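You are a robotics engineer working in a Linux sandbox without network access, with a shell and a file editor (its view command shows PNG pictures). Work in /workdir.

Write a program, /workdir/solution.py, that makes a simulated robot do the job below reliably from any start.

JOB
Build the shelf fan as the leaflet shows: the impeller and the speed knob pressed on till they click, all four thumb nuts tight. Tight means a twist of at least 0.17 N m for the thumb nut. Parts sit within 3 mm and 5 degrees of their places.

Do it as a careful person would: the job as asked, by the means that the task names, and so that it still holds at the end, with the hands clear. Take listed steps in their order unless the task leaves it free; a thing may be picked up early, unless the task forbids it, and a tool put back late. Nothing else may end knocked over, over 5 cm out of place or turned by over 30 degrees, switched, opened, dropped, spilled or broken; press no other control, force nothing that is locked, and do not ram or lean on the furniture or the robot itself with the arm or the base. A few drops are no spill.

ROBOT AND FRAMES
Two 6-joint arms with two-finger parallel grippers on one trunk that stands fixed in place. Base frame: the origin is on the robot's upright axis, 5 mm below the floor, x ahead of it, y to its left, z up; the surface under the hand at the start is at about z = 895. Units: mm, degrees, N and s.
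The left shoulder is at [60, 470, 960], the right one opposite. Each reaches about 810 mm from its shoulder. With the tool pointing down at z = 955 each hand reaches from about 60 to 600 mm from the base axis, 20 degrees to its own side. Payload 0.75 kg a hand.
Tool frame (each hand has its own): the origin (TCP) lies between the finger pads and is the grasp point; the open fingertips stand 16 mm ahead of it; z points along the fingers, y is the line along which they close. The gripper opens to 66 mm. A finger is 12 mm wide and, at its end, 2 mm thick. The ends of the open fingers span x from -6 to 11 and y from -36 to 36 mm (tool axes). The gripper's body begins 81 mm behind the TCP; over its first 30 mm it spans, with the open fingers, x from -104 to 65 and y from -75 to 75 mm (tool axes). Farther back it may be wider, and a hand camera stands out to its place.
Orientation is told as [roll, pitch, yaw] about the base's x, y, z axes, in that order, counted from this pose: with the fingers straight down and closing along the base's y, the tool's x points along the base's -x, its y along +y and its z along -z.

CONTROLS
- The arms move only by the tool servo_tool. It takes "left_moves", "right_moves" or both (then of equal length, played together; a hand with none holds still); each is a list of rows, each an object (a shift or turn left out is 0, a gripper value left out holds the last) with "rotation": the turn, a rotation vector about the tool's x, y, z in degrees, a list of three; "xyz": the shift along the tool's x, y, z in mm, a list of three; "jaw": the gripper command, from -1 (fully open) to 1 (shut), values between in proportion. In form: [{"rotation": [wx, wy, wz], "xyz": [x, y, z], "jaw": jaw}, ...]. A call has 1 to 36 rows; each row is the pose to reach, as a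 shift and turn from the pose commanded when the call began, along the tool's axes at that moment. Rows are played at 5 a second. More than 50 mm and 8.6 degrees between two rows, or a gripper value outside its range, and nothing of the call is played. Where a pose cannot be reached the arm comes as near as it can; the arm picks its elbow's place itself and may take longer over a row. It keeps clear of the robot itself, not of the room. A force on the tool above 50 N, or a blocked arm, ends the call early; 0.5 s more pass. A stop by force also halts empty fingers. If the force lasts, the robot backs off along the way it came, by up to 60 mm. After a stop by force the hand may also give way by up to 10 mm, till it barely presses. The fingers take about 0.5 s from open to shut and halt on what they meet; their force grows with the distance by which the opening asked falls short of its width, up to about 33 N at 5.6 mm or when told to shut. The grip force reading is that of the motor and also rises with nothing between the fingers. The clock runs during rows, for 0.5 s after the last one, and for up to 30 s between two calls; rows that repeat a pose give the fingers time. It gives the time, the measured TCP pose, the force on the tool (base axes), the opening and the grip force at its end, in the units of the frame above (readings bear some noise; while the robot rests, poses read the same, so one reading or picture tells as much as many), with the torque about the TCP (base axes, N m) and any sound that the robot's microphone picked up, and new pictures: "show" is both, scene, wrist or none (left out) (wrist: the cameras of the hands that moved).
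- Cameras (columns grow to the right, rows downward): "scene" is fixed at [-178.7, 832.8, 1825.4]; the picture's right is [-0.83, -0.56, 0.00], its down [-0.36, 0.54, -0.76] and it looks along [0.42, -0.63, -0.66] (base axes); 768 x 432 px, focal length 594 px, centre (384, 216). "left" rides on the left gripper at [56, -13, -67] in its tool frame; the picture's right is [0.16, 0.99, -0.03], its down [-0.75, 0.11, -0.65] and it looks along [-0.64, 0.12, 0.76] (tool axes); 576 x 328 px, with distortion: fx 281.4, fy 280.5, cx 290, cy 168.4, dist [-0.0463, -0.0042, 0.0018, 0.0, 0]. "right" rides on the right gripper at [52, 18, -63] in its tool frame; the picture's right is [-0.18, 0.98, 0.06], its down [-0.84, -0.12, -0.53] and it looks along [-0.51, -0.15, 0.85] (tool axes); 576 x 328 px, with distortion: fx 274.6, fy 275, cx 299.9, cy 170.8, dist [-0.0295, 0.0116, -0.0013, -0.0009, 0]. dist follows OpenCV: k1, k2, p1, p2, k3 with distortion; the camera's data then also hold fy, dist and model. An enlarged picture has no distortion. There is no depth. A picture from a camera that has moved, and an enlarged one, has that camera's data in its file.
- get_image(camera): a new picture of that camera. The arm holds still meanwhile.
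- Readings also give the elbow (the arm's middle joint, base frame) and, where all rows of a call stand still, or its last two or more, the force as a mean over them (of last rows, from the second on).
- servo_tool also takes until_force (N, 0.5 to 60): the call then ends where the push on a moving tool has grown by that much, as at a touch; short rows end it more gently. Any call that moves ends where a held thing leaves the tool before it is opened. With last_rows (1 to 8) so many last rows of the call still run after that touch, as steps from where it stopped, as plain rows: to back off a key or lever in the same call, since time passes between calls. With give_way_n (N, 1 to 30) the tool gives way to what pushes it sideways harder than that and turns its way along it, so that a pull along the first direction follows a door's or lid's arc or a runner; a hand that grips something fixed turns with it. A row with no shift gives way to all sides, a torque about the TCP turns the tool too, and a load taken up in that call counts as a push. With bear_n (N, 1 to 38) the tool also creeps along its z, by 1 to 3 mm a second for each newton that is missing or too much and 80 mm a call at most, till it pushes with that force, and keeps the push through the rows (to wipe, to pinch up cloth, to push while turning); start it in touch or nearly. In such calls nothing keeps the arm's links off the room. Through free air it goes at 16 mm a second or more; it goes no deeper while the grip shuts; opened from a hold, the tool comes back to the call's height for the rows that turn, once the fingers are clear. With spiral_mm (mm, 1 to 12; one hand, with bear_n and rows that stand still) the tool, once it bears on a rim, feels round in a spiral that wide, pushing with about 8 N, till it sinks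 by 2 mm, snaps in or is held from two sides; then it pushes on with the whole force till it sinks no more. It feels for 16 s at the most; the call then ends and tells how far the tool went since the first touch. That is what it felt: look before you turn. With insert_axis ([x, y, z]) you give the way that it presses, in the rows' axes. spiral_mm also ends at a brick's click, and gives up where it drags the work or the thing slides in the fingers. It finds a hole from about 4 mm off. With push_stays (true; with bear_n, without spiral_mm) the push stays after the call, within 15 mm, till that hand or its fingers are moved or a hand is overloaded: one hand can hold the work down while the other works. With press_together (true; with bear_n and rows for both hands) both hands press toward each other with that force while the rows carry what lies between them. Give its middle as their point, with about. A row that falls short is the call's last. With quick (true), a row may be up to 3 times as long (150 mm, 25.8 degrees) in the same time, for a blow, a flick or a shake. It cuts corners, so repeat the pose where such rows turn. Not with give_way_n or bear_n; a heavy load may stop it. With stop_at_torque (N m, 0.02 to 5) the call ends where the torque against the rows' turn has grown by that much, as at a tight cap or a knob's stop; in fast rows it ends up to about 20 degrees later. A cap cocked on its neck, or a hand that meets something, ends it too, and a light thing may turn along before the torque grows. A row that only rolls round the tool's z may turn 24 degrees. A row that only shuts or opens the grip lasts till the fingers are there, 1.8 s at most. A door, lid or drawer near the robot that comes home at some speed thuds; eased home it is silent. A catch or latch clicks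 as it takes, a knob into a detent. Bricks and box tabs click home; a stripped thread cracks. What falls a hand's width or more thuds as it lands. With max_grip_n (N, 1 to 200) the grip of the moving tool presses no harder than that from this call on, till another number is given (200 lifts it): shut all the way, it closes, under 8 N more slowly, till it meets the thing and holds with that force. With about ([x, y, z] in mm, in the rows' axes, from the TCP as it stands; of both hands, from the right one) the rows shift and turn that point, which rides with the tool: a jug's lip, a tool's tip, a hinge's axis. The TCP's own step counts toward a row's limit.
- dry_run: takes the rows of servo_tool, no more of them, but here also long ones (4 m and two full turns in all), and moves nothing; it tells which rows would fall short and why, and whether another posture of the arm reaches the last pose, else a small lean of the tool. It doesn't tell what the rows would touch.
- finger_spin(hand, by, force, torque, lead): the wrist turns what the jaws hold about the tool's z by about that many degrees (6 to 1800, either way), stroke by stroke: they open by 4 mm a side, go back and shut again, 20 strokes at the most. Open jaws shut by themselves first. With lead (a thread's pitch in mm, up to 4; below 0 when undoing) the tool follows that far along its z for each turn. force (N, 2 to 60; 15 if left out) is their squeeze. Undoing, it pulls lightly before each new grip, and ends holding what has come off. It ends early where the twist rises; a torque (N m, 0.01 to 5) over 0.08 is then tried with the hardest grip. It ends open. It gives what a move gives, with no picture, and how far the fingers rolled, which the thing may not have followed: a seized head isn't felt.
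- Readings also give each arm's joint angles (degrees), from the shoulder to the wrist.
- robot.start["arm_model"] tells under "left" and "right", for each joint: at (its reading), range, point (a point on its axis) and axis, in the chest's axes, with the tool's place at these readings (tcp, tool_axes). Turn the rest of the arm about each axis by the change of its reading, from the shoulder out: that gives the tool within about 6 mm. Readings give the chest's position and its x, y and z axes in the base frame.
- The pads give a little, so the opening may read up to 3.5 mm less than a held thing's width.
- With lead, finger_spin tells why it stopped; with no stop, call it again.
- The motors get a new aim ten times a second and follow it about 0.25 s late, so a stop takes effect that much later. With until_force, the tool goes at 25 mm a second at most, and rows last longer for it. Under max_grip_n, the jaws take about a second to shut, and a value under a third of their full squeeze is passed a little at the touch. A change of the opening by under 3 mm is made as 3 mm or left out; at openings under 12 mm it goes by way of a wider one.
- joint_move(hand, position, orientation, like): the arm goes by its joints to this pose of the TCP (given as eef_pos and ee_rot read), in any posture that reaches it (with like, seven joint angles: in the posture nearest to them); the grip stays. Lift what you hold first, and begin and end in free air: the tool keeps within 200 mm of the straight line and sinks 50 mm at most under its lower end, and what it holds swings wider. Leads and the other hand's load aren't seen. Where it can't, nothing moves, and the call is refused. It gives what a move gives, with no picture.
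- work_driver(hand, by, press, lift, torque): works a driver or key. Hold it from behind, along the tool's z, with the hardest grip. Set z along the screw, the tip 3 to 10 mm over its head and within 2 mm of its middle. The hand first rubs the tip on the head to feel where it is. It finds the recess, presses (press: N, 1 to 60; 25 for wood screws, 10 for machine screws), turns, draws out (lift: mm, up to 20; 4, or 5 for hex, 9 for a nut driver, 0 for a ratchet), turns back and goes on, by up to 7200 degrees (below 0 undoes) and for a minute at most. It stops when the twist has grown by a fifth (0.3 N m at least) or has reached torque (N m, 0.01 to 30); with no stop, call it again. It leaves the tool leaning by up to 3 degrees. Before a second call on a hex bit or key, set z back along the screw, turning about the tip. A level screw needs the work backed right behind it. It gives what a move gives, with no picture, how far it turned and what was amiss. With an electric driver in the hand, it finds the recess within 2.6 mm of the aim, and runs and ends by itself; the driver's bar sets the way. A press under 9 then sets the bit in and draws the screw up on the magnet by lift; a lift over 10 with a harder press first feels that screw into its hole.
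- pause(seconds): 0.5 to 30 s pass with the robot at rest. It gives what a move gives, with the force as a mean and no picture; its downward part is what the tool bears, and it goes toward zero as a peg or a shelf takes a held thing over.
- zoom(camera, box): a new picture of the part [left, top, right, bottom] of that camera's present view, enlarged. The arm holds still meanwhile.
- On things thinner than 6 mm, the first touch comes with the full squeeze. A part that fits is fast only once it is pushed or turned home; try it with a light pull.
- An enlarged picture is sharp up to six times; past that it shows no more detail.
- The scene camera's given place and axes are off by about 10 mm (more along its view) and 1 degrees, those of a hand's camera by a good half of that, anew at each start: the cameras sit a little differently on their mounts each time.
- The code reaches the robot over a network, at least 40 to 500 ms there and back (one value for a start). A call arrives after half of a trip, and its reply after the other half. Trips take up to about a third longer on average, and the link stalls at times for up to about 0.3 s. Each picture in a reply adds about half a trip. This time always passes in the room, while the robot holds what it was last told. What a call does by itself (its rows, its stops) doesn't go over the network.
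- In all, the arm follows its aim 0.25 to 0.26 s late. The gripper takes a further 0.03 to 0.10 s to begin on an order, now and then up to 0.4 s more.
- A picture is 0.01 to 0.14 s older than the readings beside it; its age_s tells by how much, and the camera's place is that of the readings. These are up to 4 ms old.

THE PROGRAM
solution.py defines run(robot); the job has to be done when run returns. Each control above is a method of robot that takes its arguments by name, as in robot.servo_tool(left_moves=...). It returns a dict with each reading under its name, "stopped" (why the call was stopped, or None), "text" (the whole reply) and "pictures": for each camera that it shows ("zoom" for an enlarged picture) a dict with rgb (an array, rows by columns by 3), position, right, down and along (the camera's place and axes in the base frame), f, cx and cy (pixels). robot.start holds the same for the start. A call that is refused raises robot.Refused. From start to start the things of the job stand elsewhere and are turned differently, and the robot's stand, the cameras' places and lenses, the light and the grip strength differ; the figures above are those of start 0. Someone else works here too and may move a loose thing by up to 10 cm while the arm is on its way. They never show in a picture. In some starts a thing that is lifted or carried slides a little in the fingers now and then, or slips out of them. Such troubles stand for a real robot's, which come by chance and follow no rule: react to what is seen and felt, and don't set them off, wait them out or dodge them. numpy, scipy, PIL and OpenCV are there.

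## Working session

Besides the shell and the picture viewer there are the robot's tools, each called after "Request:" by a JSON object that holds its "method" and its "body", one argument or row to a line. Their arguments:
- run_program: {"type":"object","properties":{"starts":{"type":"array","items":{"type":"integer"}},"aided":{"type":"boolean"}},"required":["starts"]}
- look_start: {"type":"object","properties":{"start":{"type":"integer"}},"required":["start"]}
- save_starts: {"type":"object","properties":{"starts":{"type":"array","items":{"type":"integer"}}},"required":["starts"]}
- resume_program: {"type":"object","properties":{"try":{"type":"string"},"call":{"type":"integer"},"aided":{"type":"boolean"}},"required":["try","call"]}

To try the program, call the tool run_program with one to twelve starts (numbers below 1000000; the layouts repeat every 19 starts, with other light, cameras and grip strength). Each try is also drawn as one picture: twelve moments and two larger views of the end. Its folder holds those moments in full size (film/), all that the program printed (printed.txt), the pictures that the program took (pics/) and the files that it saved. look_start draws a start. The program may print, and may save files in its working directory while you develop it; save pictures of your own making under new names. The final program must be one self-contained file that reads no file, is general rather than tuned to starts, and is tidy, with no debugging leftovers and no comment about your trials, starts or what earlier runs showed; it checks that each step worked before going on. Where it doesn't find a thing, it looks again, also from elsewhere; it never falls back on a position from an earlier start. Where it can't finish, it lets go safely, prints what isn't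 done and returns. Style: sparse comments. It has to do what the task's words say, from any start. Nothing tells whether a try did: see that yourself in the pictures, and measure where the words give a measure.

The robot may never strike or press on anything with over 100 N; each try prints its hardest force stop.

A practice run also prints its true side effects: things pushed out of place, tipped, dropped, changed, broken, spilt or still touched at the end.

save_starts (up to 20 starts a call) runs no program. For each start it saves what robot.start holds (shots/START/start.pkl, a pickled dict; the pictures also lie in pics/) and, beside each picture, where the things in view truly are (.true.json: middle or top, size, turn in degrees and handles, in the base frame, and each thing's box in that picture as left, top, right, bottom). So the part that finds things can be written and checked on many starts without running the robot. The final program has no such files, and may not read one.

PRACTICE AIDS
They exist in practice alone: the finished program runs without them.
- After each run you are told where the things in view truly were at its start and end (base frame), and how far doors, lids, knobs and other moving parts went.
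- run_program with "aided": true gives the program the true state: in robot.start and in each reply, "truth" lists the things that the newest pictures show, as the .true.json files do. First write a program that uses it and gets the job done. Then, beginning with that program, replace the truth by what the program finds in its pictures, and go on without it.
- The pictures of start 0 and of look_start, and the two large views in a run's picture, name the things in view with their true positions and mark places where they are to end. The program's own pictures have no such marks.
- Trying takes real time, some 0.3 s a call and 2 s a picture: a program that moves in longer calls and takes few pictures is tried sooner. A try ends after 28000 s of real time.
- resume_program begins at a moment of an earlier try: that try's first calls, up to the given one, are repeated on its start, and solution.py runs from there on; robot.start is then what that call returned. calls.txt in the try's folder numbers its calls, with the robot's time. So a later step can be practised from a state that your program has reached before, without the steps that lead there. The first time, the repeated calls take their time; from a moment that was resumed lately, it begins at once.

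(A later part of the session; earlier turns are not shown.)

```bash
cd /workdir && ls && wc -l src/*.py dev/*.py && cat src/a_core.py src/b_camera.py
```

```text
R.pkl
an1.py
ba.py
ba2.py
bp.py
dev
dims.json
dims.py
env.py
last.sh
lay.py
mk.sh
mont.py
pics
plot.py
prep.py
runs
shots
solution.py
src
start0
sv
t.py
t_cal.py
t_find.py
t_fing.py
  155 src/a_core.py
  222 src/b_camera.py
  251 src/c_arm.py
  213 src/d_fit.py
   74 src/e_shapes.py
  206 src/f_find.py
  150 src/g_plan.py
  103 src/h_job.py
  126 dev/base0.py
   45 dev/log.py
   35 dev/m_a.py
   34 dev/m_collect.py
   10 dev/m_survey.py
   44 dev/shapes.py
 1668 total
"""Builds the shelf fan: spacers, frame, impeller, guard, thumb nuts, speed knob."""
import cv2
import numpy as np
from scipy.linalg import block_diag
from scipy.ndimage import gaussian_filter1d, maximum_filter
from scipy.spatial.transform import Rotation

X, Y, Z = np.eye(3)
DOWN = np.diag([-1.0, 1.0, -1.0])
JOINTS = [0, 1, 3, 4, 5, 6]
OPENING = 66.0
TIP = np.array([2.7, 0.0, 16.0])


class Trouble(Exception):
    """A step did not work out."""


class Lost(Trouble):
    """The held part has left the fingers."""


# ---------------------------------------------------------------- geometry

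def norm(v):
    return np.linalg.norm(v, axis=-1)


def unit(v):
    return v / np.maximum(norm(v), 1e-12)[..., None]


def turn(vector):
    return Rotation.from_rotvec(vector, degrees=True).as_matrix()


def turn_vector(matrix):
    return Rotation.from_matrix(matrix).as_rotvec(degrees=True)


def turn_between(a, b):
    return turn(unit(np.cross(a, b)) * angle(a, b))


def angle(a, b):
    return np.degrees(np.arctan2(norm(np.cross(a, b)), np.sum(a * b, axis=-1)))


def heading(v):
    return np.degrees(np.arctan2(v[1], v[0]))


def toward(degrees):
    a = np.radians(degrees)
    return np.stack([np.cos(a), np.sin(a), 0 * a], -1)


def wrap(degrees, period=360.0):
    return (degrees + period / 2) % period - period / 2


def skew(v):
    return np.cross(np.eye(3), v[..., None, :])


class Pose:
    def __init__(self, p=(0, 0, 0), R=np.eye(3)):
        self.p, self.R = np.array(p, float), np.array(R, float)

    def __mul__(self, other):
        return Pose(self(other.p), self.R @ other.R)

    def __call__(self, points):
        return np.asarray(points, float) @ self.R.T + self.p

    def local(self, points):
        return (np.asarray(points, float) - self.p) @ self.R

    def inverse(self):
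        return Pose(-self.p @ self.R, self.R.T)

    def shifted(self, by):
        return Pose(self.p + by, self.R)

    def turned(self, vector, about=None):
        about = self.p if about is None else about
        R = turn(vector)
        return Pose(about + R @ (self.p - about), R @ self.R)

    def moved(self, step):
        return self.turned(step[3:6]).shifted(step[:3])

    def step_to(self, other):
        return np.r_[other.p - self.p, turn_vector(other.R @ self.R.T)]

    @property
    def axis(self):
        return self.R[:, 2]

    @property
    def tilt(self):
        return angle(self.axis, Z)

    @property
    def yaw(self):
        return heading(self.R[:, 0])


def leaning(lean, azimuth, roll=0.0):
    """Tool axes with the fingers leaning out towards the azimuth."""
    return turn(Z * azimuth) @ turn(X * roll) @ turn(-Y * lean) @ DOWN


class Chain:
    """Forward and inverse kinematics of one arm."""

    def __init__(self, start, side):
        model = start["arm_model"][side]
        chest = Pose(start["chest position"], np.array(start["chest axes"]).T)
        self.rest = np.array(model["at"])[JOINTS]
        self.low, self.high = np.array(model["range"])[JOINTS].T
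        self.points = chest(np.array(model["point"])[JOINTS])
        self.axes = unit(np.array(model["axis"])[JOINTS] @ chest.R.T)
        self.cross = skew(self.axes)
        axes = Rotation.from_matrix(chest.R @ np.array(model["tool_axes"]).T)
        self.tool = Pose(chest(model["tcp"]), axes.as_matrix())
        self.shoulder = self.points[1]

    def links(self, q):
        a = np.radians(q - self.rest)[:, None, None]
        turns = np.eye(3) + np.sin(a) * self.cross + (1 - np.cos(a)) * (self.cross @ self.cross)
        R, t, points, axes = np.eye(3), np.zeros(3), [], []
        for point, axis, Q in zip(self.points, self.axes, turns):
            points.append(R @ point + t)
            axes.append(R @ axis)
            t, R = t + R @ (point - Q @ point), R @ Q
        return Pose(t, R) * self.tool, np.array(points), np.array(axes)

    def forward(self, q):
        return self.links(q)[0]

    def jacobian(self, q):
        pose, points, axes = self.links(q)
        return pose, np.vstack([np.radians(np.cross(axes, pose.p - points)).T, axes.T])

    def solve(self, goal, q):
        """Joint angles near q for the goal, or None."""
        for _ in range(30):
            pose, J = self.jacobian(q)
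            error = pose.step_to(goal)
            if np.abs(error).max() < 2e-3:
                return q
            step = np.linalg.solve(J.T @ J + 1e-4 * np.eye(6), J.T @ error)
            q = np.clip(q + step * min(1, 25 / np.abs(step).max()), self.low, self.high)
        return None


# ---------------------------------------------------------------- cameras and calibration

# Per arm: six joint offsets, four sags under gravity, the camera's shift and turn on its mount.
CALIBRATION_SPREAD = np.r_[1, .5, .5, 3, 2, 5, [.08] * 4, 4, 4, 7, [.35] * 3]


def joint_error(chain, q, calibration):
    pose, points, axes = chain.links(q)
    lever = -np.cross(axes, pose.p - 120 * pose.axis - points)[:, 2]
    return calibration[:6] + np.r_[0, calibration[6:10] * lever[1:5] / [400, 300, 100, 100], 0]


def in_gripper(points, width, margin=0.0):
    """Which points, in tool axes, lie in the fingers or the gripper's body."""
    x, y, back = points[..., 0], np.abs(points[..., 1]) - width / 2, TIP[2] - points[..., 2]
    finger = ((back > -margin) & (back < 100) & (y > np.interp(back, [0, 45], [0, 5]) - margin)
              & (y < np.interp(back, [0, 32, 42, 60], [2.5, 16, 26, 30]) + margin)
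              & (np.abs(x - TIP[0]) < np.interp(back, [0, 60], [4.7, 28]) - 0.25 * np.maximum(y - 0.11 * back, 0) + margin))
    body = ((back > 95 - margin) & (back < 240) & (np.abs(points[..., 1]) < 75 + margin)
            & (x < 36 + margin) & (x > np.where(np.abs(points[..., 1]) < 25, -104, -36) - margin))
    return finger | body


class View:
    """One picture of a hand camera, without distortion, and the state it was taken in."""

    def __init__(self, arm, picture):
        self.arm, self.q, self.read_tool, self.width = arm, arm.q, arm.read, arm.width
        self.other_tool = arm.rig.other(arm).pose
        self.f = float(picture["f"])
        self.centre = np.array([picture["cx"], picture["cy"]]) - 0.5
        self.rgb = np.ascontiguousarray(picture["rgb"], np.uint8)
        self.size = np.array(self.rgb.shape[1::-1])
        if picture.get("dist") is not None:
            K = np.array([[self.f, 0, self.centre[0]], [0, self.f, self.centre[1]], [0, 0, 1]])
            lens = K.copy()
            lens[1, 1] = picture["fy"]
            maps = cv2.initUndistortRectifyMap(lens, np.array(picture["dist"], float), None, K,
                                               tuple(self.size), cv2.CV_32FC1)
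            self.rgb = cv2.remap(self.rgb, *maps, cv2.INTER_CUBIC, borderMode=cv2.BORDER_REPLICATE)
        axes = np.array([picture[k] for k in ("right", "down", "along")]).T
        self.read = Pose(picture["position"], Rotation.from_matrix(axes).as_matrix())
        self.place()

    def pose_for(self, calibration):
        mount = Pose(calibration[10:13], turn(calibration[13:]))
        return self.arm.correction(self.q, calibration) * self.read * mount

    def place(self):
        self.pose = self.pose_for(self.arm.calibration)

    def sensitivity(self):
        """How the camera's pose changes with each number of its arm's calibration."""
        c = self.arm.calibration
        return np.array([self.pose.step_to(self.pose_for(c + d)) for d in 0.01 * np.eye(len(c))]).T * 100

    def project(self, points):
        c = self.pose.local(points)
        return self.centre + self.f * c[..., :2] / np.maximum(c[..., 2:], 1.0)

    def slopes(self, points):
        """Pixels per mm of each point, and per step of the camera's pose."""
        c = self.pose.local(points)
        depth = np.maximum(c[:, 2], 1.0)[:, None, None]
        by_point = (self.pose.R.T[:2] - c[:, :2, None] / depth * self.pose.axis) * self.f / depth
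        return by_point, np.concatenate([-by_point, np.radians(by_point @ skew(points - self.pose.p))], 2)

    def rays(self, pixels):
        xy = (np.asarray(pixels, float) - self.centre) / self.f
        return unit(np.concatenate([xy, np.ones_like(xy[..., :1])], -1) @ self.pose.R.T)

    def frames(self, points, border=3):
        uv = self.project(points)
        return (self.pose.local(points)[..., 2] > 15) & np.all((uv > border) & (uv < self.size - 1 - border), -1)

    def behind_fingers(self, rays, reach=140.0):
        tool = self.arm.correction(self.q) * self.read_tool
        depths = np.minimum(np.arange(24, 140, 2.5), np.asarray(reach)[..., None])
        sight = tool.local(self.pose.p) + (rays @ tool.R)[..., None, :] * depths[..., None]
        return in_gripper(sight, self.width, 1.0).any(-1)

    def behind_hands(self, points):
        rays = points - self.pose.p
        sight = self.other_tool.local(self.pose.p + rays[..., None, :] * np.linspace(0.2, 1, 25)[:, None])
        return self.behind_fingers(unit(rays), norm(rays)) | in_gripper(sight, OPENING, 3.0).any(-1)

    def finger_mask(self):
        """The pixels that the camera's own fingers cover."""
        hit = self.behind_fingers(self.rays(np.stack(np.meshgrid(*[np.arange(1.5, n, 4) for n in self.size]), -1)))
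        return cv2.resize(np.uint8(255) * hit, tuple(self.size)) > 0


def features(view):
    grey = cv2.cvtColor(view.rgb, cv2.COLOR_RGB2GRAY)
    sift = cv2.SIFT_create(1200, contrastThreshold=0.02, enable_precise_upscale=True)
    keys, codes = sift.detectAndCompute(grey, (~view.finger_mask()).astype(np.uint8))
    if len(keys) < 3:
        return np.zeros((3, 2)), np.zeros((3, 128), np.float32)
    return np.array([k.pt for k in keys]), np.sqrt(codes / codes.sum(1, keepdims=True))


def match_views(views):
    """All features' pixels and view numbers, and the pairs that look alike, best first."""
    found = [features(v) for v in views]
    first = np.cumsum([0] + [len(uv) for uv, _ in found])
    pairs, costs = [], []
    for i, (_, a) in enumerate(found):
        for j, (_, b) in enumerate(found[:i]):
            if angle(views[i].pose.axis, views[j].pose.axis) > 75:
                continue
            cost, rows = 2 - 2 * a @ b.T, np.arange(len(a))
            best = cost.argmin(1)
            mutual, lowest = cost.argmin(0)[best] == rows, cost[rows, best]
            cost[rows, best] = 9
            good = mutual & (lowest < 0.55 * cost.min(1))
            pairs.append(np.c_[first[i] + rows[good], first[j] + best[good]])
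            costs.append(lowest[good])
    owner = np.repeat(np.arange(len(views)), np.diff(first))
    return np.vstack([uv for uv, _ in found]), owner, np.vstack(pairs)[np.argsort(np.concatenate(costs))]


def link_tracks(owner, pairs):
    tracks = {}
    for a, b in pairs:
        one, two = tracks.get(a, [a]), tracks.get(b, [b])
        if not set(owner[one]) & set(owner[two]):
            tracks.update(dict.fromkeys(one + two, one + two))
    return [t for key, t in tracks.items() if key == t[0] and len(t) >= 3]


class Calibration:
    """Finds both arms' joint offsets and camera mounts from features seen in many views."""

    def __init__(self, arms):
        self.arms = arms
        self.prior = np.diag(np.tile(CALIBRATION_SPREAD, 2) ** -2.0)
        self.expected = np.zeros(len(self.prior))

    @property
    def values(self):
        return np.concatenate([arm.calibration for arm in self.arms])

    @property
    def pull(self):
        return self.prior @ (self.expected - self.values)

    def keep(self, information):
        """Makes the present values, known this well, the starting point of later fits."""
        self.prior, self.expected = information, self.values

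    def shift(self, step, views):
        for arm, part in zip(self.arms, np.split(step, 2)):
            arm.calibration = arm.calibration + part
        for view in views:
            view.place()

    def sensitivity(self, view):
        own = view.sensitivity()
        return np.hstack([own * (arm is view.arm) for arm in self.arms])

    def fit(self, views):
        pixels, owner, pairs = match_views(views)
        misses = self.meet_rays(views, pixels, owner, pairs)
        tracks = link_tracks(owner, pairs[misses < 1.5])
        if len(tracks) < 60:
            raise Trouble("too few features to calibrate the cameras")
        return self.adjust_bundle(views, pixels, owner, tracks)

    def meet_rays(self, views, pixels, owner, pairs):
        i, j = owner[pairs].T
        G = np.array([self.sensitivity(v) for v in views])
        for softness in (20, 15, 10, 7, 5, 3, 2, 1.5, 1, 1, 0.7):
            rays = np.vstack([v.rays(pixels[owner == k]) for k, v in enumerate(views)])
            places = np.array([v.pose.p for v in views])
            a, b, base = rays[pairs[:, 0]], rays[pairs[:, 1]], places[j] - places[i]
            size = views[0].f / (np.hypot(norm(np.cross(base, a)), norm(np.cross(base, b))) + 5)
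            normal = np.cross(a, b)
            miss = np.sum(base * normal, 1) * size
            by_i = np.c_[-normal, np.radians(np.cross(a, np.cross(b, base)))]
            by_j = np.c_[normal, np.radians(np.cross(b, np.cross(base, a)))]
            J = (np.einsum("nk,nkm->nm", by_i, G[i]) + np.einsum("nk,nkm->nm", by_j, G[j])) * size[:, None]
            weight = 0.1 / softness ** 2 / (1 + (miss / softness) ** 2) ** 2
            H, g = J.T @ (J * weight[:, None]) + self.prior, J.T @ (weight * miss) - self.pull
            self.shift(-np.linalg.solve(H, g), views)
        return np.abs(miss)

    def adjust_bundle(self, views, pixels, owner, tracks):
        seen = np.concatenate(tracks)
        point = np.repeat(np.arange(len(tracks)), [len(t) for t in tracks])[np.argsort(seen)]
        pixels, owner = pixels[np.sort(seen)], owner[np.sort(seen)]

        def total(values):
            out = np.zeros((len(tracks),) + values.shape[1:])
            np.add.at(out, point, values)
            return out

        rays = np.vstack([v.rays(pixels[owner == k]) for k, v in enumerate(views)])
        guess = np.array([v.pose.p for v in views])[owner] + 600 * rays
        across = 1.00001 * np.eye(3) - rays[:, :, None] * rays[:, None]
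        points = np.linalg.solve(total(across), total(across @ guess[:, :, None]))[:, :, 0]
        G = np.array([self.sensitivity(v) for v in views])[owner]
        for softness in (2, 2, 1.5, 1, 1, 0.7, 0.7, 0.6, 0.6, 0.6):
            shares = [points[point[owner == k]] for k in range(len(views))]
            miss = np.vstack([v.project(p) for v, p in zip(views, shares)]) - pixels
            by_point, by_pose = map(np.concatenate, zip(*[v.slopes(p) for v, p in zip(views, shares)]))
            ahead = np.concatenate([v.pose.local(p)[:, 2] > 60 for v, p in zip(views, shares)])
            w = (ahead / 0.6 / (1 + (norm(miss) / softness) ** 2) ** 0.75)[:, None, None]
            A, B, r = w * by_pose @ G, w * by_point, w * miss[:, :, None]
            Bt, flat = B.transpose(0, 2, 1), A.reshape(-1, A.shape[2])
            inverse = np.linalg.inv(total(Bt @ B) + 1e-5 * np.eye(3))
            mixed, pull = total(Bt @ A), total(Bt @ r)
            gain = inverse @ mixed
            information = flat.T @ flat + self.prior - np.einsum("nki,nkj->ij", mixed, gain)
            g = flat.T @ r.ravel() - self.pull - np.einsum("nki,nk->i", gain, pull[:, :, 0])
            step = -np.linalg.solve(information, g)
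            points = points - (inverse @ pull)[:, :, 0] - gain @ step
            self.shift(step, views)
        self.keep(information)
        good = total((norm(miss) < 1.0) * ahead) >= 3
        return points[good & (np.trace(inverse, axis1=1, axis2=2) < 25)]
```

```bash
cd /workdir && cat src/c_arm.py
```

```text
# ---------------------------------------------------------------- arms

WRIST = 200.0
STRETCH = 596.0


def jaw(width):
    return float(np.clip(1 - 2 * width / OPENING, -1, 1))


class Arm:
    """One arm, moved by true poses; allows for its joint offsets, sag and friction."""

    def __init__(self, rig, start, side):
        self.rig, self.side, self.chain = rig, side, Chain(start, side)
        self.sign = np.sign(self.chain.shoulder[1])
        self.calibration = np.zeros(len(CALIBRATION_SPREAD))
        self.slack, self.lead = np.zeros(6), np.zeros(6)
        self.take(start)
        self.aim = self.read

    def take(self, reply):
        def reading(name):
            return np.array(reply[f"{self.side}_{name}"], float)

        axes = Rotation.from_euler("xyz", reading("ee_rot"), degrees=True).as_matrix() @ DOWN
        self.read, self.width = Pose(reading("eef_pos"), axes), float(reading("grip_width"))
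        self.force, self.torque = reading("ft_force"), reading("ft_torque")
        q = reading("joint angles")[JOINTS]
        pose, J = self.chain.jacobian(q)
        self.q = q + np.linalg.solve(J.T @ J + 0.3 * np.eye(6), J.T @ pose.step_to(self.read))

    def correction(self, q, calibration=None):
        calibration = self.calibration if calibration is None else calibration
        true = self.chain.forward(q + joint_error(self.chain, q, calibration))
        return true * self.chain.forward(q).inverse()

    def pose_at(self, q):
        return self.chain.forward(q + joint_error(self.chain, q, self.calibration))

    @property
    def pose(self):
        return self.correction(self.q) * self.read

    def azimuth(self, point):
        return heading(point - self.chain.shoulder)

    def stretch(self, pose):
        return norm(pose.p - WRIST * pose.axis - self.chain.shoulder)

    def drawn_in(self, pose):
        """The pose, shifted towards the shoulder until it is within reach."""
        while self.stretch(pose) > STRETCH - 2:
            pose = pose.shifted(-2 * toward(self.azimuth(pose.p - WRIST * pose.axis)))
        return pose

    def joints(self, goal, near=None, stretch=STRETCH):
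        """The joint readings at which the tool truly has this pose, or None."""
        chain = self.chain
        if self.stretch(goal) > stretch:
            return None
        if near is None:
            swing = wrap(self.azimuth(goal.p - WRIST * goal.axis) - self.azimuth(chain.points[4]))
            near = np.array([chain.rest[0] + swing * chain.axes[0, 2], 15, 70, 0, 70, 0])
        q = chain.solve(goal, near)
        if q is None:
            return None
        q = q - joint_error(chain, q, self.calibration)
        return q if np.all((q > chain.low + 4) & (q < chain.high - 4)) and q[4] > 12 else None

    def line(self, goal, start=None, step=40.0, swing=7.5):
        start = start or self.pose
        way = start.step_to(goal)
        n = int(max(1, np.ceil(norm(way[:3]) / step), np.ceil(norm(way[3:]) / swing)))
        return [start.moved(way * i / n) for i in range(1, n + 1)]

    def track(self, poses, start=None):
        """Joint angles along the poses; a stretch that is out of reach is bridged by the joints."""
        steps, way = [-1], [self.q if start is None else start]
        for i, pose in enumerate(poses):
            q = self.joints(pose, way[-1], STRETCH + 6)
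            if q is not None:
                steps.append(i)
                way.append(q)
        if steps[-1] != len(poses) - 1:
            raise Trouble(f"the {self.side} arm can't reach {np.round(poses[-1].p)}")
        return np.array([np.interp(range(len(poses)), steps, column) for column in np.array(way).T]).T

    def led(self, track, start=None):
        """The aims for a track: each moving joint's aim runs ahead by its friction's dead band."""
        steps = np.diff(np.vstack([self.q if start is None else start, track]), axis=0)
        aims = []
        for q, step in zip(track, steps):
            if np.abs(step).max() > 1e-3:
                self.lead = self.slack * np.clip(step / (0.04 * np.abs(step).max()), -1, 1)
            aims.append(q + self.lead)
        return np.array(aims)

    def believe_rest(self, trust=1.0):
        """In free air the arm rests one dead band behind its aim; this tells where the aim is."""
        self.aim = self.aim.moved(trust * self.aim.step_to(self.chain.forward(self.q + self.lead)))

    def follow(self, poses, start=None, **options):
        origin = None if start is None else self.joints(start, self.q, STRETCH + 6)
        return self.rig.play({self: self.led(self.track(poses + poses[-1:]), origin)}, **options)

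    def go(self, goal, start=None, step=30.0, **options):
        return self.follow(self.line(goal, start, step), start, **options)

    def route(self, goal, height):
        """A track to the goal by way of the given height."""
        def raised(pose):
            return self.drawn_in(pose.shifted(Z * max(0.0, height - pose.p[2])))

        end = self.joints(goal, stretch=STRETCH + 6)
        if end is None:
            raise Trouble(f"the {self.side} arm can't reach {np.round(goal.p)}")
        up = self.track(self.line(raised(self.pose), step=25))
        down = self.track(self.line(raised(goal), goal, 25), end)[::-1]
        across = []
        for q in np.linspace(up[-1], down[0], int(np.abs((down[0] - up[-1]) / [4, 5, 7, 7, 7, 7]).max()) + 2):
            pose = self.pose_at(q)
            lifted = self.joints(raised(pose), q)
            across.append(q if lifted is None else lifted)
        return np.vstack([up, across, down[1:], end, end])

    def travel(self, goal, height, width=None):
        if not self.rig.play({self: self.led(self.route(goal, height))}, width):
            raise Trouble(f"the {self.side} arm was stopped on its way")
        self.believe_rest()

    def settle(self, goal, tolerance=0.45, tries=7):
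        """Creeps onto the goal with each joint coming from the side that a descent goes on from."""
        q, lower = self.track([goal, goal.shifted(-6 * Z)])
        lead = self.slack * np.where(lower - q > -1e-3, 1, -1)
        for attempt in range(tries):
            self.rig.play({self: q + np.outer((-1, -1.6, -1.6, -1, 0, 0.4, 0.7, 0.9, 1, 1), lead)})
            self.lead, miss = lead, self.pose(TIP) - goal(TIP)
            self.believe_rest(0.6 if attempt else 0.9)
            note("   settle", miss, self.pose.step_to(goal)[3:])
            if norm(miss * [1, 1, 0.6]) < tolerance * (1 + attempt / 8):
                break

    def grip(self, width, force=200):
        return self.rig.servo({self: [{"jaw": jaw(width)}]}, max_grip_n=force)


class Rig:
    """Both arms and their cameras."""

    def __init__(self, robot):
        self.robot = robot
        self.arms = [Arm(self, robot.start, side) for side in ("left", "right")]
        self.heard = ""

    def other(self, arm):
        return self.arms[arm is self.arms[0]]

    def servo(self, rows, **options):
        reply = self.robot.servo_tool(**{f"{arm.side}_moves": r for arm, r in rows.items()}, **options)
        for arm in self.arms:
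            arm.take(reply)
        self.heard = reply["text"].lower()
        return not reply["stopped"] and "out of reach" not in self.heard

    def play(self, tracks, width=None, **options):
        """Sends the arms along tracks of joint angles; says whether they got through."""
        aims = {arm: self.even(arm.aim, [arm.chain.forward(q) for q in track]) for arm, track in tracks.items()}
        length = max(len(a) for a in aims.values())
        fingers = {} if width is None else {"jaw": jaw(width)}
        done = 0
        while done < length:
            rows, last = {arm: [] for arm in aims}, {}
            for _ in range(min(36, length - done)):
                last = {arm: a[min(done, len(a) - 1)] for arm, a in aims.items()}
                done += 1
                for arm, aim in last.items():
                    step = arm.aim.inverse() * aim
                    rows[arm].append({"xyz": step.p.tolist(), "rotation": turn_vector(step.R).tolist(), **fingers})
                if any(norm(r[-1]["rotation"]) > 165 for r in rows.values()):
                    break
            through = self.servo(rows, **options)
            for arm in aims:
                arm.aim = last[arm] if through else arm.read
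            if not through:
                return False
        return True

    @staticmethod
    def even(start, poses):
        """Splits steps that are too long for one row."""
        out = []
        for pose in poses:
            way = start.step_to(pose)
            n = int(max(1, np.ceil(norm(way[:3]) / 48), np.ceil(norm(way[3:]) / 8.4)))
            out += [start.moved(way * i / n) for i in range(1, n + 1)]
            start = pose
        return out

    def feel_friction(self):
        """Measures each joint's dead band by a small move there and back."""
        rest, ends = {arm: arm.q for arm in self.arms}, []
        for side in (1, -1):
            ramp = side * np.outer((0, 1, 1.8, 2.3, 2.5, 2.5), (1, 1, -1, 1, 1, 1))
            self.play({arm: q + ramp for arm, q in rest.items()})
            ends.append([arm.q for arm in self.arms])
        for arm, there, back in zip(self.arms, *ends):
            arm.slack = np.clip(2.5 - np.abs(there - back) / 2, 0.1, 1.5)

    def picture(self, arm):
        arm.wide = View(arm, self.robot.get_image(camera=arm.side)["pictures"][arm.side])
        return arm.wide

    def close_up(self, arm, point, radius):
        """An enlarged picture of a ball round the point, as far as the camera has it in view."""
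        wide = arm.wide
        c = (arm.pose * self.camera_mount(arm)).local(point)
        depth = max(c[2], 20.0)
        middle = wide.centre + wide.f * c[:2] / depth
        half = wide.size / 2 * np.clip(2 * radius * wide.f * norm(c) / depth ** 2 / wide.size[1], 1 / 6, 0.98)
        middle = np.clip(middle, half, wide.size - half)
        box = np.r_[middle - half, middle + half].round().astype(int).tolist()
        return View(arm, self.robot.zoom(camera=arm.side, box=box)["pictures"]["zoom"])

    @staticmethod
    def camera_mount(arm):
        c = arm.calibration
        return arm.wide.read_tool.inverse() * arm.wide.read * Pose(c[10:13], turn(c[13:]))


# x, y, z, lean, azimuth and roll of the left hand; the right hand mirrors them.
SURVEY = [(215, 410, 1110, 0, 10, 0), (300, 410, 1080, 10, -15, 10), (370, 390, 1100, 0, 0, 0),
          (400, 370, 1060, 25, -45, 15), (450, 320, 1090, 5, -20, -10), (470, 280, 1080, 5, -80, 5),
          (470, 200, 1050, 20, -60, 20), (440, 130, 1060, 15, -20, -20), (400, 100, 1050, 38, -25, -5),
          (370, 90, 1060, 15, -60, 0), (320, 80, 1060, 10, -5, -18), (240, 170, 1100, 0, -15, -5),
          (300, 290, 1060, 30, -35, 10), (230, 290, 1090, 5, -40, 0)]


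def survey(rig):
    views = []
    for i in range(len(SURVEY)):
        tracks = {}
        for k, arm in enumerate(rig.arms):
            x, y, z, lean, azimuth, roll = SURVEY[(i + k * len(SURVEY) // 2) % len(SURVEY)]
            goal = Pose((x, y * arm.sign, z), leaning(lean, azimuth * arm.sign, roll * arm.sign))
            tracks[arm] = arm.track(arm.line(goal) + [goal])
        rig.play(tracks, OPENING)
        views += [rig.picture(arm) for arm in rig.arms]
    return views
```

```bash
cd /workdir && cat src/d_fit.py src/e_shapes.py
```

```text
# ---------------------------------------------------------------- fitting shapes to pictures

class Shape:
    """A part at full size: samples of its edges, and the solids that can hide them."""

    def __init__(self, name, grip_width=0.0, grip_above=0.0, square=False):
        self.name, self.grip_width, self.grip_above, self.square = name, grip_width, grip_above, square
        self.solids, self.edges, self.radius, self.height = [], np.zeros((0, 8)), 0.0, 0.0

    def edge(self, points, tangents, girth):
        for flank in sorted({girth, -girth}):
            extra = np.tile([flank, len(points) ** -0.5], (len(points), 1))
            self.edges = np.vstack([self.edges, np.c_[points, tangents + 0 * points, extra]])

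    def line(self, a, b, girth=0.0):
        a, b = np.array(a, float), np.array(b, float)
        n = int(3.1 * np.sqrt(norm(b - a)) + 0.5)
        self.edge(a + (b - a) * (np.arange(n)[:, None] + 0.5) / n, unit(b - a), girth)

    def ring(self, radius, z, at=(0, 0), girth=0.0):
        out = toward(np.linspace(0, 360, int(11.1 * np.sqrt(radius)), endpoint=False))
        self.edge(np.r_[at, z] + radius * out, np.cross(Z, out), girth)

    def outline(self, half, z, corner, at=(0, 0)):
        (x, y), middle = half, np.r_[at, z]
        for side in (1, -1):
            self.line(middle + [corner - x, side * y, 0], middle + [x - corner, side * y, 0])
            self.line(middle + [side * x, corner - y, 0], middle + [side * x, y - corner, 0])

    def solid(self, half, low, high, at=(0, 0), corner=0.0, bore=-9.0):
        self.solids.append((np.array(at, float), np.array(half) - corner, corner, bore, low, high))
        self.radius = max(self.radius, norm(np.abs(at) + half - corner) + corner)
        self.height = max(self.height, high)

    def post(self, radius, low, high, at=(0, 0), bore=-9.0):
        self.solid((radius, radius), low, high, at, radius, bore)
        self.line(np.r_[at, low], np.r_[at, high], radius)

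    def distance(self, points):
        x, y, z = np.moveaxis(points, -1, 0)
        nearest = np.full(x.shape, np.inf)
        for at, half, corner, bore, low, high in self.solids:
            u, v = np.abs(x - at[0]), np.abs(y - at[1])
            side = np.sqrt(np.maximum(u - half[0], 0) ** 2 + np.maximum(v - half[1], 0) ** 2) - corner
            side = np.maximum(side, bore - np.sqrt(u * u + v * v))
            nearest = np.minimum(nearest, np.maximum(side, np.maximum(low - z, z - high)))
        return nearest


class Part:
    def __init__(self, shape, pose, scale=1.0):
        self.shape, self.pose, self.scale = shape, pose, scale

    def at(self, points):
        return self.pose(np.array(points, float) * self.scale)

    @property
    def middle(self):
        return self.at(Z * self.shape.height / 2)

    def distance(self, points):
        return self.shape.distance(self.pose.local(points) / self.scale) * self.scale

    def contains(self, points, margin):
        inside = np.zeros(points.shape[:-1], bool)
        local = self.pose.local(points) / self.scale
        near = ((local[..., 2] < self.shape.height + margin)
                & (local[..., 0] ** 2 + local[..., 1] ** 2 < (self.shape.radius + margin) ** 2))
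        inside[near] = self.shape.distance(local[near]) < margin
        return inside

    def visible_edges(self, view, others):
        """Points, directions and numbers of the edge samples that the view should show."""
        edges = self.shape.edges
        points, tangents, flank = self.at(edges[:, :3]), edges[:, 3:6] @ self.pose.R.T, edges[:, 6:7] * self.scale
        side = np.cross(tangents, view.pose.p - points)
        sine = flank / np.maximum(norm(side)[:, None], 1e-6)
        side = unit(side)
        points = points + flank * (side * np.sqrt(np.maximum(1 - sine ** 2, 0)) + np.cross(side, tangents) * sine)
        index = np.flatnonzero(view.frames(points) & (np.abs(sine[:, 0]) < 0.8))
        back = view.pose.p - points[index]
        sight = points[index, None] + unit(back)[:, None] * (np.geomspace(6.7, 150, 56)[:, None] - 6)
        hidden = self.contains(sight, -0.25).any(1)
        for other in others:
            if other is not self and norm(other.pose.p - self.pose.p) < other.shape.radius + self.shape.radius + 90:
                hidden |= other.contains(sight, 0.3).any(1)
        index = index[~(hidden | view.behind_hands(points[index]))]
        return points[index], tangents[index], index


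class Sighting:
    """The edges that a picture shows near a part's edges; their offsets are in mm."""

    def __init__(self, view, part, others, reach):
        points, tangents, index = part.visible_edges(view, others)
        self.weights = part.shape.edges[index, 7]
        if not len(index):
            return
        by_point, by_pose = view.slopes(points)
        along = unit(np.einsum("nij,nj->ni", by_point, tangents))
        normal = along[:, ::-1] * [-1, 1]
        self.pixel = 1 / norm(np.einsum("ni,nij->nj", normal, by_point))
        self.by_view = np.einsum("ni,nij->nj", normal * self.pixel[:, None], by_pose)
        by_shift, arm = -self.by_view[:, :3], points - part.pose.p
        self.by_part = np.c_[by_shift, np.radians(np.cross(arm, by_shift)), np.sum(arm * by_shift, 1) / part.scale]

        n = int(np.clip(reach / np.median(self.pixel), 2, 90)) + 4
        grid = (view.project(points)[:, None, None] + np.arange(-n, n + 1)[:, None] * normal[:, None, None]
                + np.arange(-2, 3)[:, None, None] * along[:, None, None]).astype(np.float32)
        strip = cv2.remap(view.rgb.astype(np.float32), grid.reshape(-1, 2 * n + 1, 2), None, cv2.INTER_LINEAR,
                          borderMode=cv2.BORDER_REPLICATE).reshape(len(index), 5, -1, 3)
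        across = norm(gaussian_filter1d(strip.mean(1), 0.9, axis=1, order=1))
        askew = norm(gaussian_filter1d(strip[:, 3:].sum(1) - strip[:, :2].sum(1), 0.9, axis=1)) / 6
        before, peak, after = across[:, :-2], across[:, 1:-1], across[:, 2:]
        clear = np.maximum(peak - 1.5 * askew[:, 1:-1] - 0.7, 0) * ((peak > before) & (peak >= after))
        place = np.arange(1 - n, n) + np.clip((after - before) / (4 * peak - 2 * before - 2 * after + 1e-6), -.5, .5)
        best = np.argsort(-clear, axis=1)[:, :int(np.clip(n // 2, 3, 10))]
        self.offsets = np.take_along_axis(place, best, 1) * self.pixel[:, None]
        self.strengths = np.take_along_axis(clear / (clear + 4), best, 1)
        self.index, self.points = index, points

    def match(self, expected, tolerance):
        """For each sample: how well an edge fits the expected offset, and by how much it differs."""
        gaps = self.offsets - expected[..., None]
        likely = self.strengths * np.exp(-0.5 * (gaps / np.hypot(tolerance, 0.7 * self.pixel)[:, None]) ** 2)
        return likely.max(-1), (likely ** 2 * gaps).sum(-1) / ((likely ** 2).sum(-1) + 1e-12)

    def scores(self, steps, tolerance):
        """How well the edges would fit after each of many steps of the part."""
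        cell = tolerance / 2
        n = int(np.abs(self.offsets).max() / cell) + 5
        table = self.match(cell * np.arange(-n, n + 1)[:, None], tolerance)[0] * self.weights
        cells = np.clip(np.round(steps @ self.by_part.T / cell).astype(int) + n, 0, 2 * n)
        return np.take_along_axis(table, cells, 0).sum(1)


def freedom(shift=0.0, lift=0.0, tilt=0.0, yaw=0.0, scale=0.0):
    """How far a part may be from its supposed place: one column for each way it can differ."""
    spread = np.array([shift, shift, lift, tilt, tilt, yaw, scale])
    return np.diag(spread)[:, spread > 0]


class Fit:
    """Moves parts until their edges lie on those of the pictures."""

    VIEW_SPREAD = np.array([0.15] * 3 + [0.04] * 3)

    def __init__(self, parts, free, views, others=(), calibration=None):
        self.parts, self.views, self.others, self.calibration = parts, views, others, calibration
        self.free = free.reshape(len(parts), 7, -1)
        self.start = [(part.pose, part.scale) for part in parts]
        self.state = np.zeros(free.shape[1])
        self.wobble = np.zeros((len(views), 6))
        self.quality = self.evidence = 0.0

    def move(self, step):
        self.state = self.state + step
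        for part, (pose, scale), change in zip(self.parts, self.start, self.free @ self.state):
            part.pose, part.scale = pose.moved(change), scale + change[6]

    def sightings(self, view, reach):
        found = [(Sighting(view, part, self.others, reach), free) for part, free in zip(self.parts, self.free)]
        return [(s, free) for s, free in found if len(s.weights)]

    def search(self, reach):
        """Tries many random steps, narrowing down from the given reach in mm."""
        random = np.random.default_rng(1)
        for share in (1.0, 0.45, 0.2):
            steps = share * random.normal(size=(1500, len(self.state))) * np.linspace(0, 1.3, 1500)[:, None] ** 0.5
            score = -0.15 * norm(self.state + steps) ** 2
            for view in self.views:
                for sighting, free in self.sightings(view, reach * share + 1):
                    score = score + sighting.scores(steps @ free.T, max(0.3, 0.12 * reach * share))
            self.move(steps[score.argmax()])
        return self

    def refine(self, tolerances=(0.8, 0.4, 0.2)):
        k, calibration = len(self.state), self.calibration
        for tolerance in tolerances:
            blocks = []
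            for view in self.views:
                G = calibration.sensitivity(view) if calibration else np.zeros((6, 0))
                blocks.append([(s, np.c_[s.by_part @ free, s.by_view @ G, s.by_view * self.VIEW_SPREAD])
                               for s, free in self.sightings(view, 1.2 + 2 * tolerance)])
            prior, pull = np.eye(k), -self.state
            if calibration:
                prior = block_diag(prior, calibration.prior)
                pull = np.r_[pull, calibration.pull]
            step = np.zeros(len(pull))
            for _ in range(6):
                step = step + self.solve(blocks, tolerance, step, prior, pull - prior @ step)
            self.move(step[:k])
            if calibration:
                calibration.shift(step[k:], self.views)
        return self

    def solve(self, blocks, tolerance, step, H, g):
        n, answers, sums = len(step), [], np.zeros(2)
        for block, wobble in zip(blocks, self.wobble):
            A, b = np.diag(np.r_[np.zeros(n), np.ones(6)]), np.r_[np.zeros(n), -wobble]
            for sighting, J in block:
                fits, gaps = sighting.match(J @ np.r_[step, wobble], tolerance)
                weights = sighting.weights * fits / (fits + 0.25) / (0.1 ** 2 + (0.4 * sighting.pixel) ** 2)
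                A, b = A + J.T @ (J * weights[:, None]), b + J.T @ (weights * gaps)
                sums += [sighting.weights @ fits, sighting.weights.sum()]
            answers.append(np.linalg.solve(A[n:, n:], np.c_[A[n:, :n], b[n:]]))
            H, g = H + A[:n, :n] - A[:n, n:] @ answers[-1][:, :n], g + b[:n] - A[:n, n:] @ answers[-1][:, n]
        change = np.linalg.solve(H, g)
        self.wobble += [answer @ np.r_[-change, 1] for answer in answers]
        self.information, self.evidence, self.quality = H, sums[0], sums[0] / (sums[1] + 1)
        return change


# ---------------------------------------------------------------- the kit's parts, at full size

CORNERS = 52.5 * np.array([(1, 1), (1, -1), (-1, 1), (-1, -1)])
FAN, SHAFT = np.array([-34.85, 0]), np.array([73.3, 0])
PLATE_TOP, STUD_TOP, BOX_TOP, SHAFT_TOP, MOTOR_TOP, EYE_TOP = 2.4, 66.4, 26.0, 38.6, 24.5, 3.5
BOARD_MIDDLE, BOARD_HALF, BOARD_THICKNESS = np.array([0, -35, 0]), np.array([380, 140]), 8.0

BOARD, PLATE = Shape("kit board"), Shape("wall plate")
SPACER = Shape("spacer", grip_width=17.8, grip_above=0)
FRAME = Shape("frame", grip_width=30.5, grip_above=8, square=True)
IMPELLER = Shape("impeller", grip_width=41, grip_above=20)
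GUARD = Shape("guard", grip_width=27.2, grip_above=3.5, square=True)
NUT = Shape("thumb nut", grip_width=24.8, grip_above=3)
KNOB = Shape("speed knob", grip_width=22.8, grip_above=3)


def draw_shapes():
    BOARD.solid(BOARD_HALF, -BOARD_THICKNESS, 0, corner=8)

    PLATE.solid((104.6, 69.6), 0, PLATE_TOP, corner=1)
    PLATE.outline((104.85, 69.9), PLATE_TOP, 22)
    PLATE.solid((22.3, 31.7), PLATE_TOP, BOX_TOP - 0.3, SHAFT, 2)
    PLATE.outline((22.6, 32), BOX_TOP - 0.15, 3, SHAFT)
    PLATE.post(2.93, BOX_TOP, SHAFT_TOP - 1, SHAFT)
    for side in (1, -1):
        PLATE.ring(2.92, PLATE_TOP, (73.15, 52.1 * side))
    for corner in CORNERS:
        PLATE.post(2.33, PLATE_TOP, STUD_TOP - 1.5, FAN + corner)
        PLATE.ring(1.1, STUD_TOP, FAN + corner)

    SPACER.post(8.9, 0.1, 11.9, bore=4.2)
    for radius, z in ((8.9, 0.1), (8.8, 11.9), (4.13, 12), (2.85, 10.9), (4.13, 0)):
        SPACER.ring(radius, z)

    FRAME.solid((59.8, 59.8), 0.5, 37.5, corner=6, bore=57)
    FRAME.outline((60.1, 60.1), 37.5, 7)
    FRAME.outline((60, 60), 0.1, 7)
    FRAME.post(15.25, 5.7, 22.1)
    for radius, z in ((56.85, 37.9), (56.9, 0), (15.5, 22.1), (13, MOTOR_TOP), (15.3, 5.7)):
        FRAME.ring(radius, z)

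    IMPELLER.solid((54, 54), 0, 19, corner=54)
    IMPELLER.post(20.5, 21, 28.6)
    for radius, z in ((20.5, 28.6), (19.1, 30.1), (20.65, 20.3)):
        IMPELLER.ring(radius, z)

    GUARD.post(13.6, 3, 15.7)
    GUARD.ring(13.6, 15.7)
    GUARD.ring(12.45, 17.15)
    for wire in (27.65, 42.85, 58.05):
        GUARD.ring(wire - 1, 2.6)
        GUARD.ring(wire + 1, 2.6)
    for corner in CORNERS:
        FRAME.ring(3.07, 38, corner)
        GUARD.solid((7.7, 7.7), 0, EYE_TOP - 0.2, corner, 7.7, 3.3)
        GUARD.ring(7.7, EYE_TOP, corner)
        GUARD.ring(3.08, EYE_TOP, corner)
        out = unit(np.r_[corner, 0])
        for side in (3 * np.cross(Z, out), 3 * np.cross(out, Z)):
            FRAME.line(23 * out + side + 3.7 * Z, 54 * out + side + 3.7 * Z)
            GUARD.line(15 * out + side + 3 * Z, 65 * out + side + 3 * Z)

    NUT.post(12.35, 5, 15, bore=2.7)
    for radius, z in ((12.15, 5), (12.15, 15), (2.62, 15)):
        NUT.ring(radius, z)

    KNOB.post(11.35, 0, 15.7)
    for radius, z in ((11.35, 0), (11.25, 15.7), (9.85, 17.2)):
        KNOB.ring(radius, z)


draw_shapes()
```

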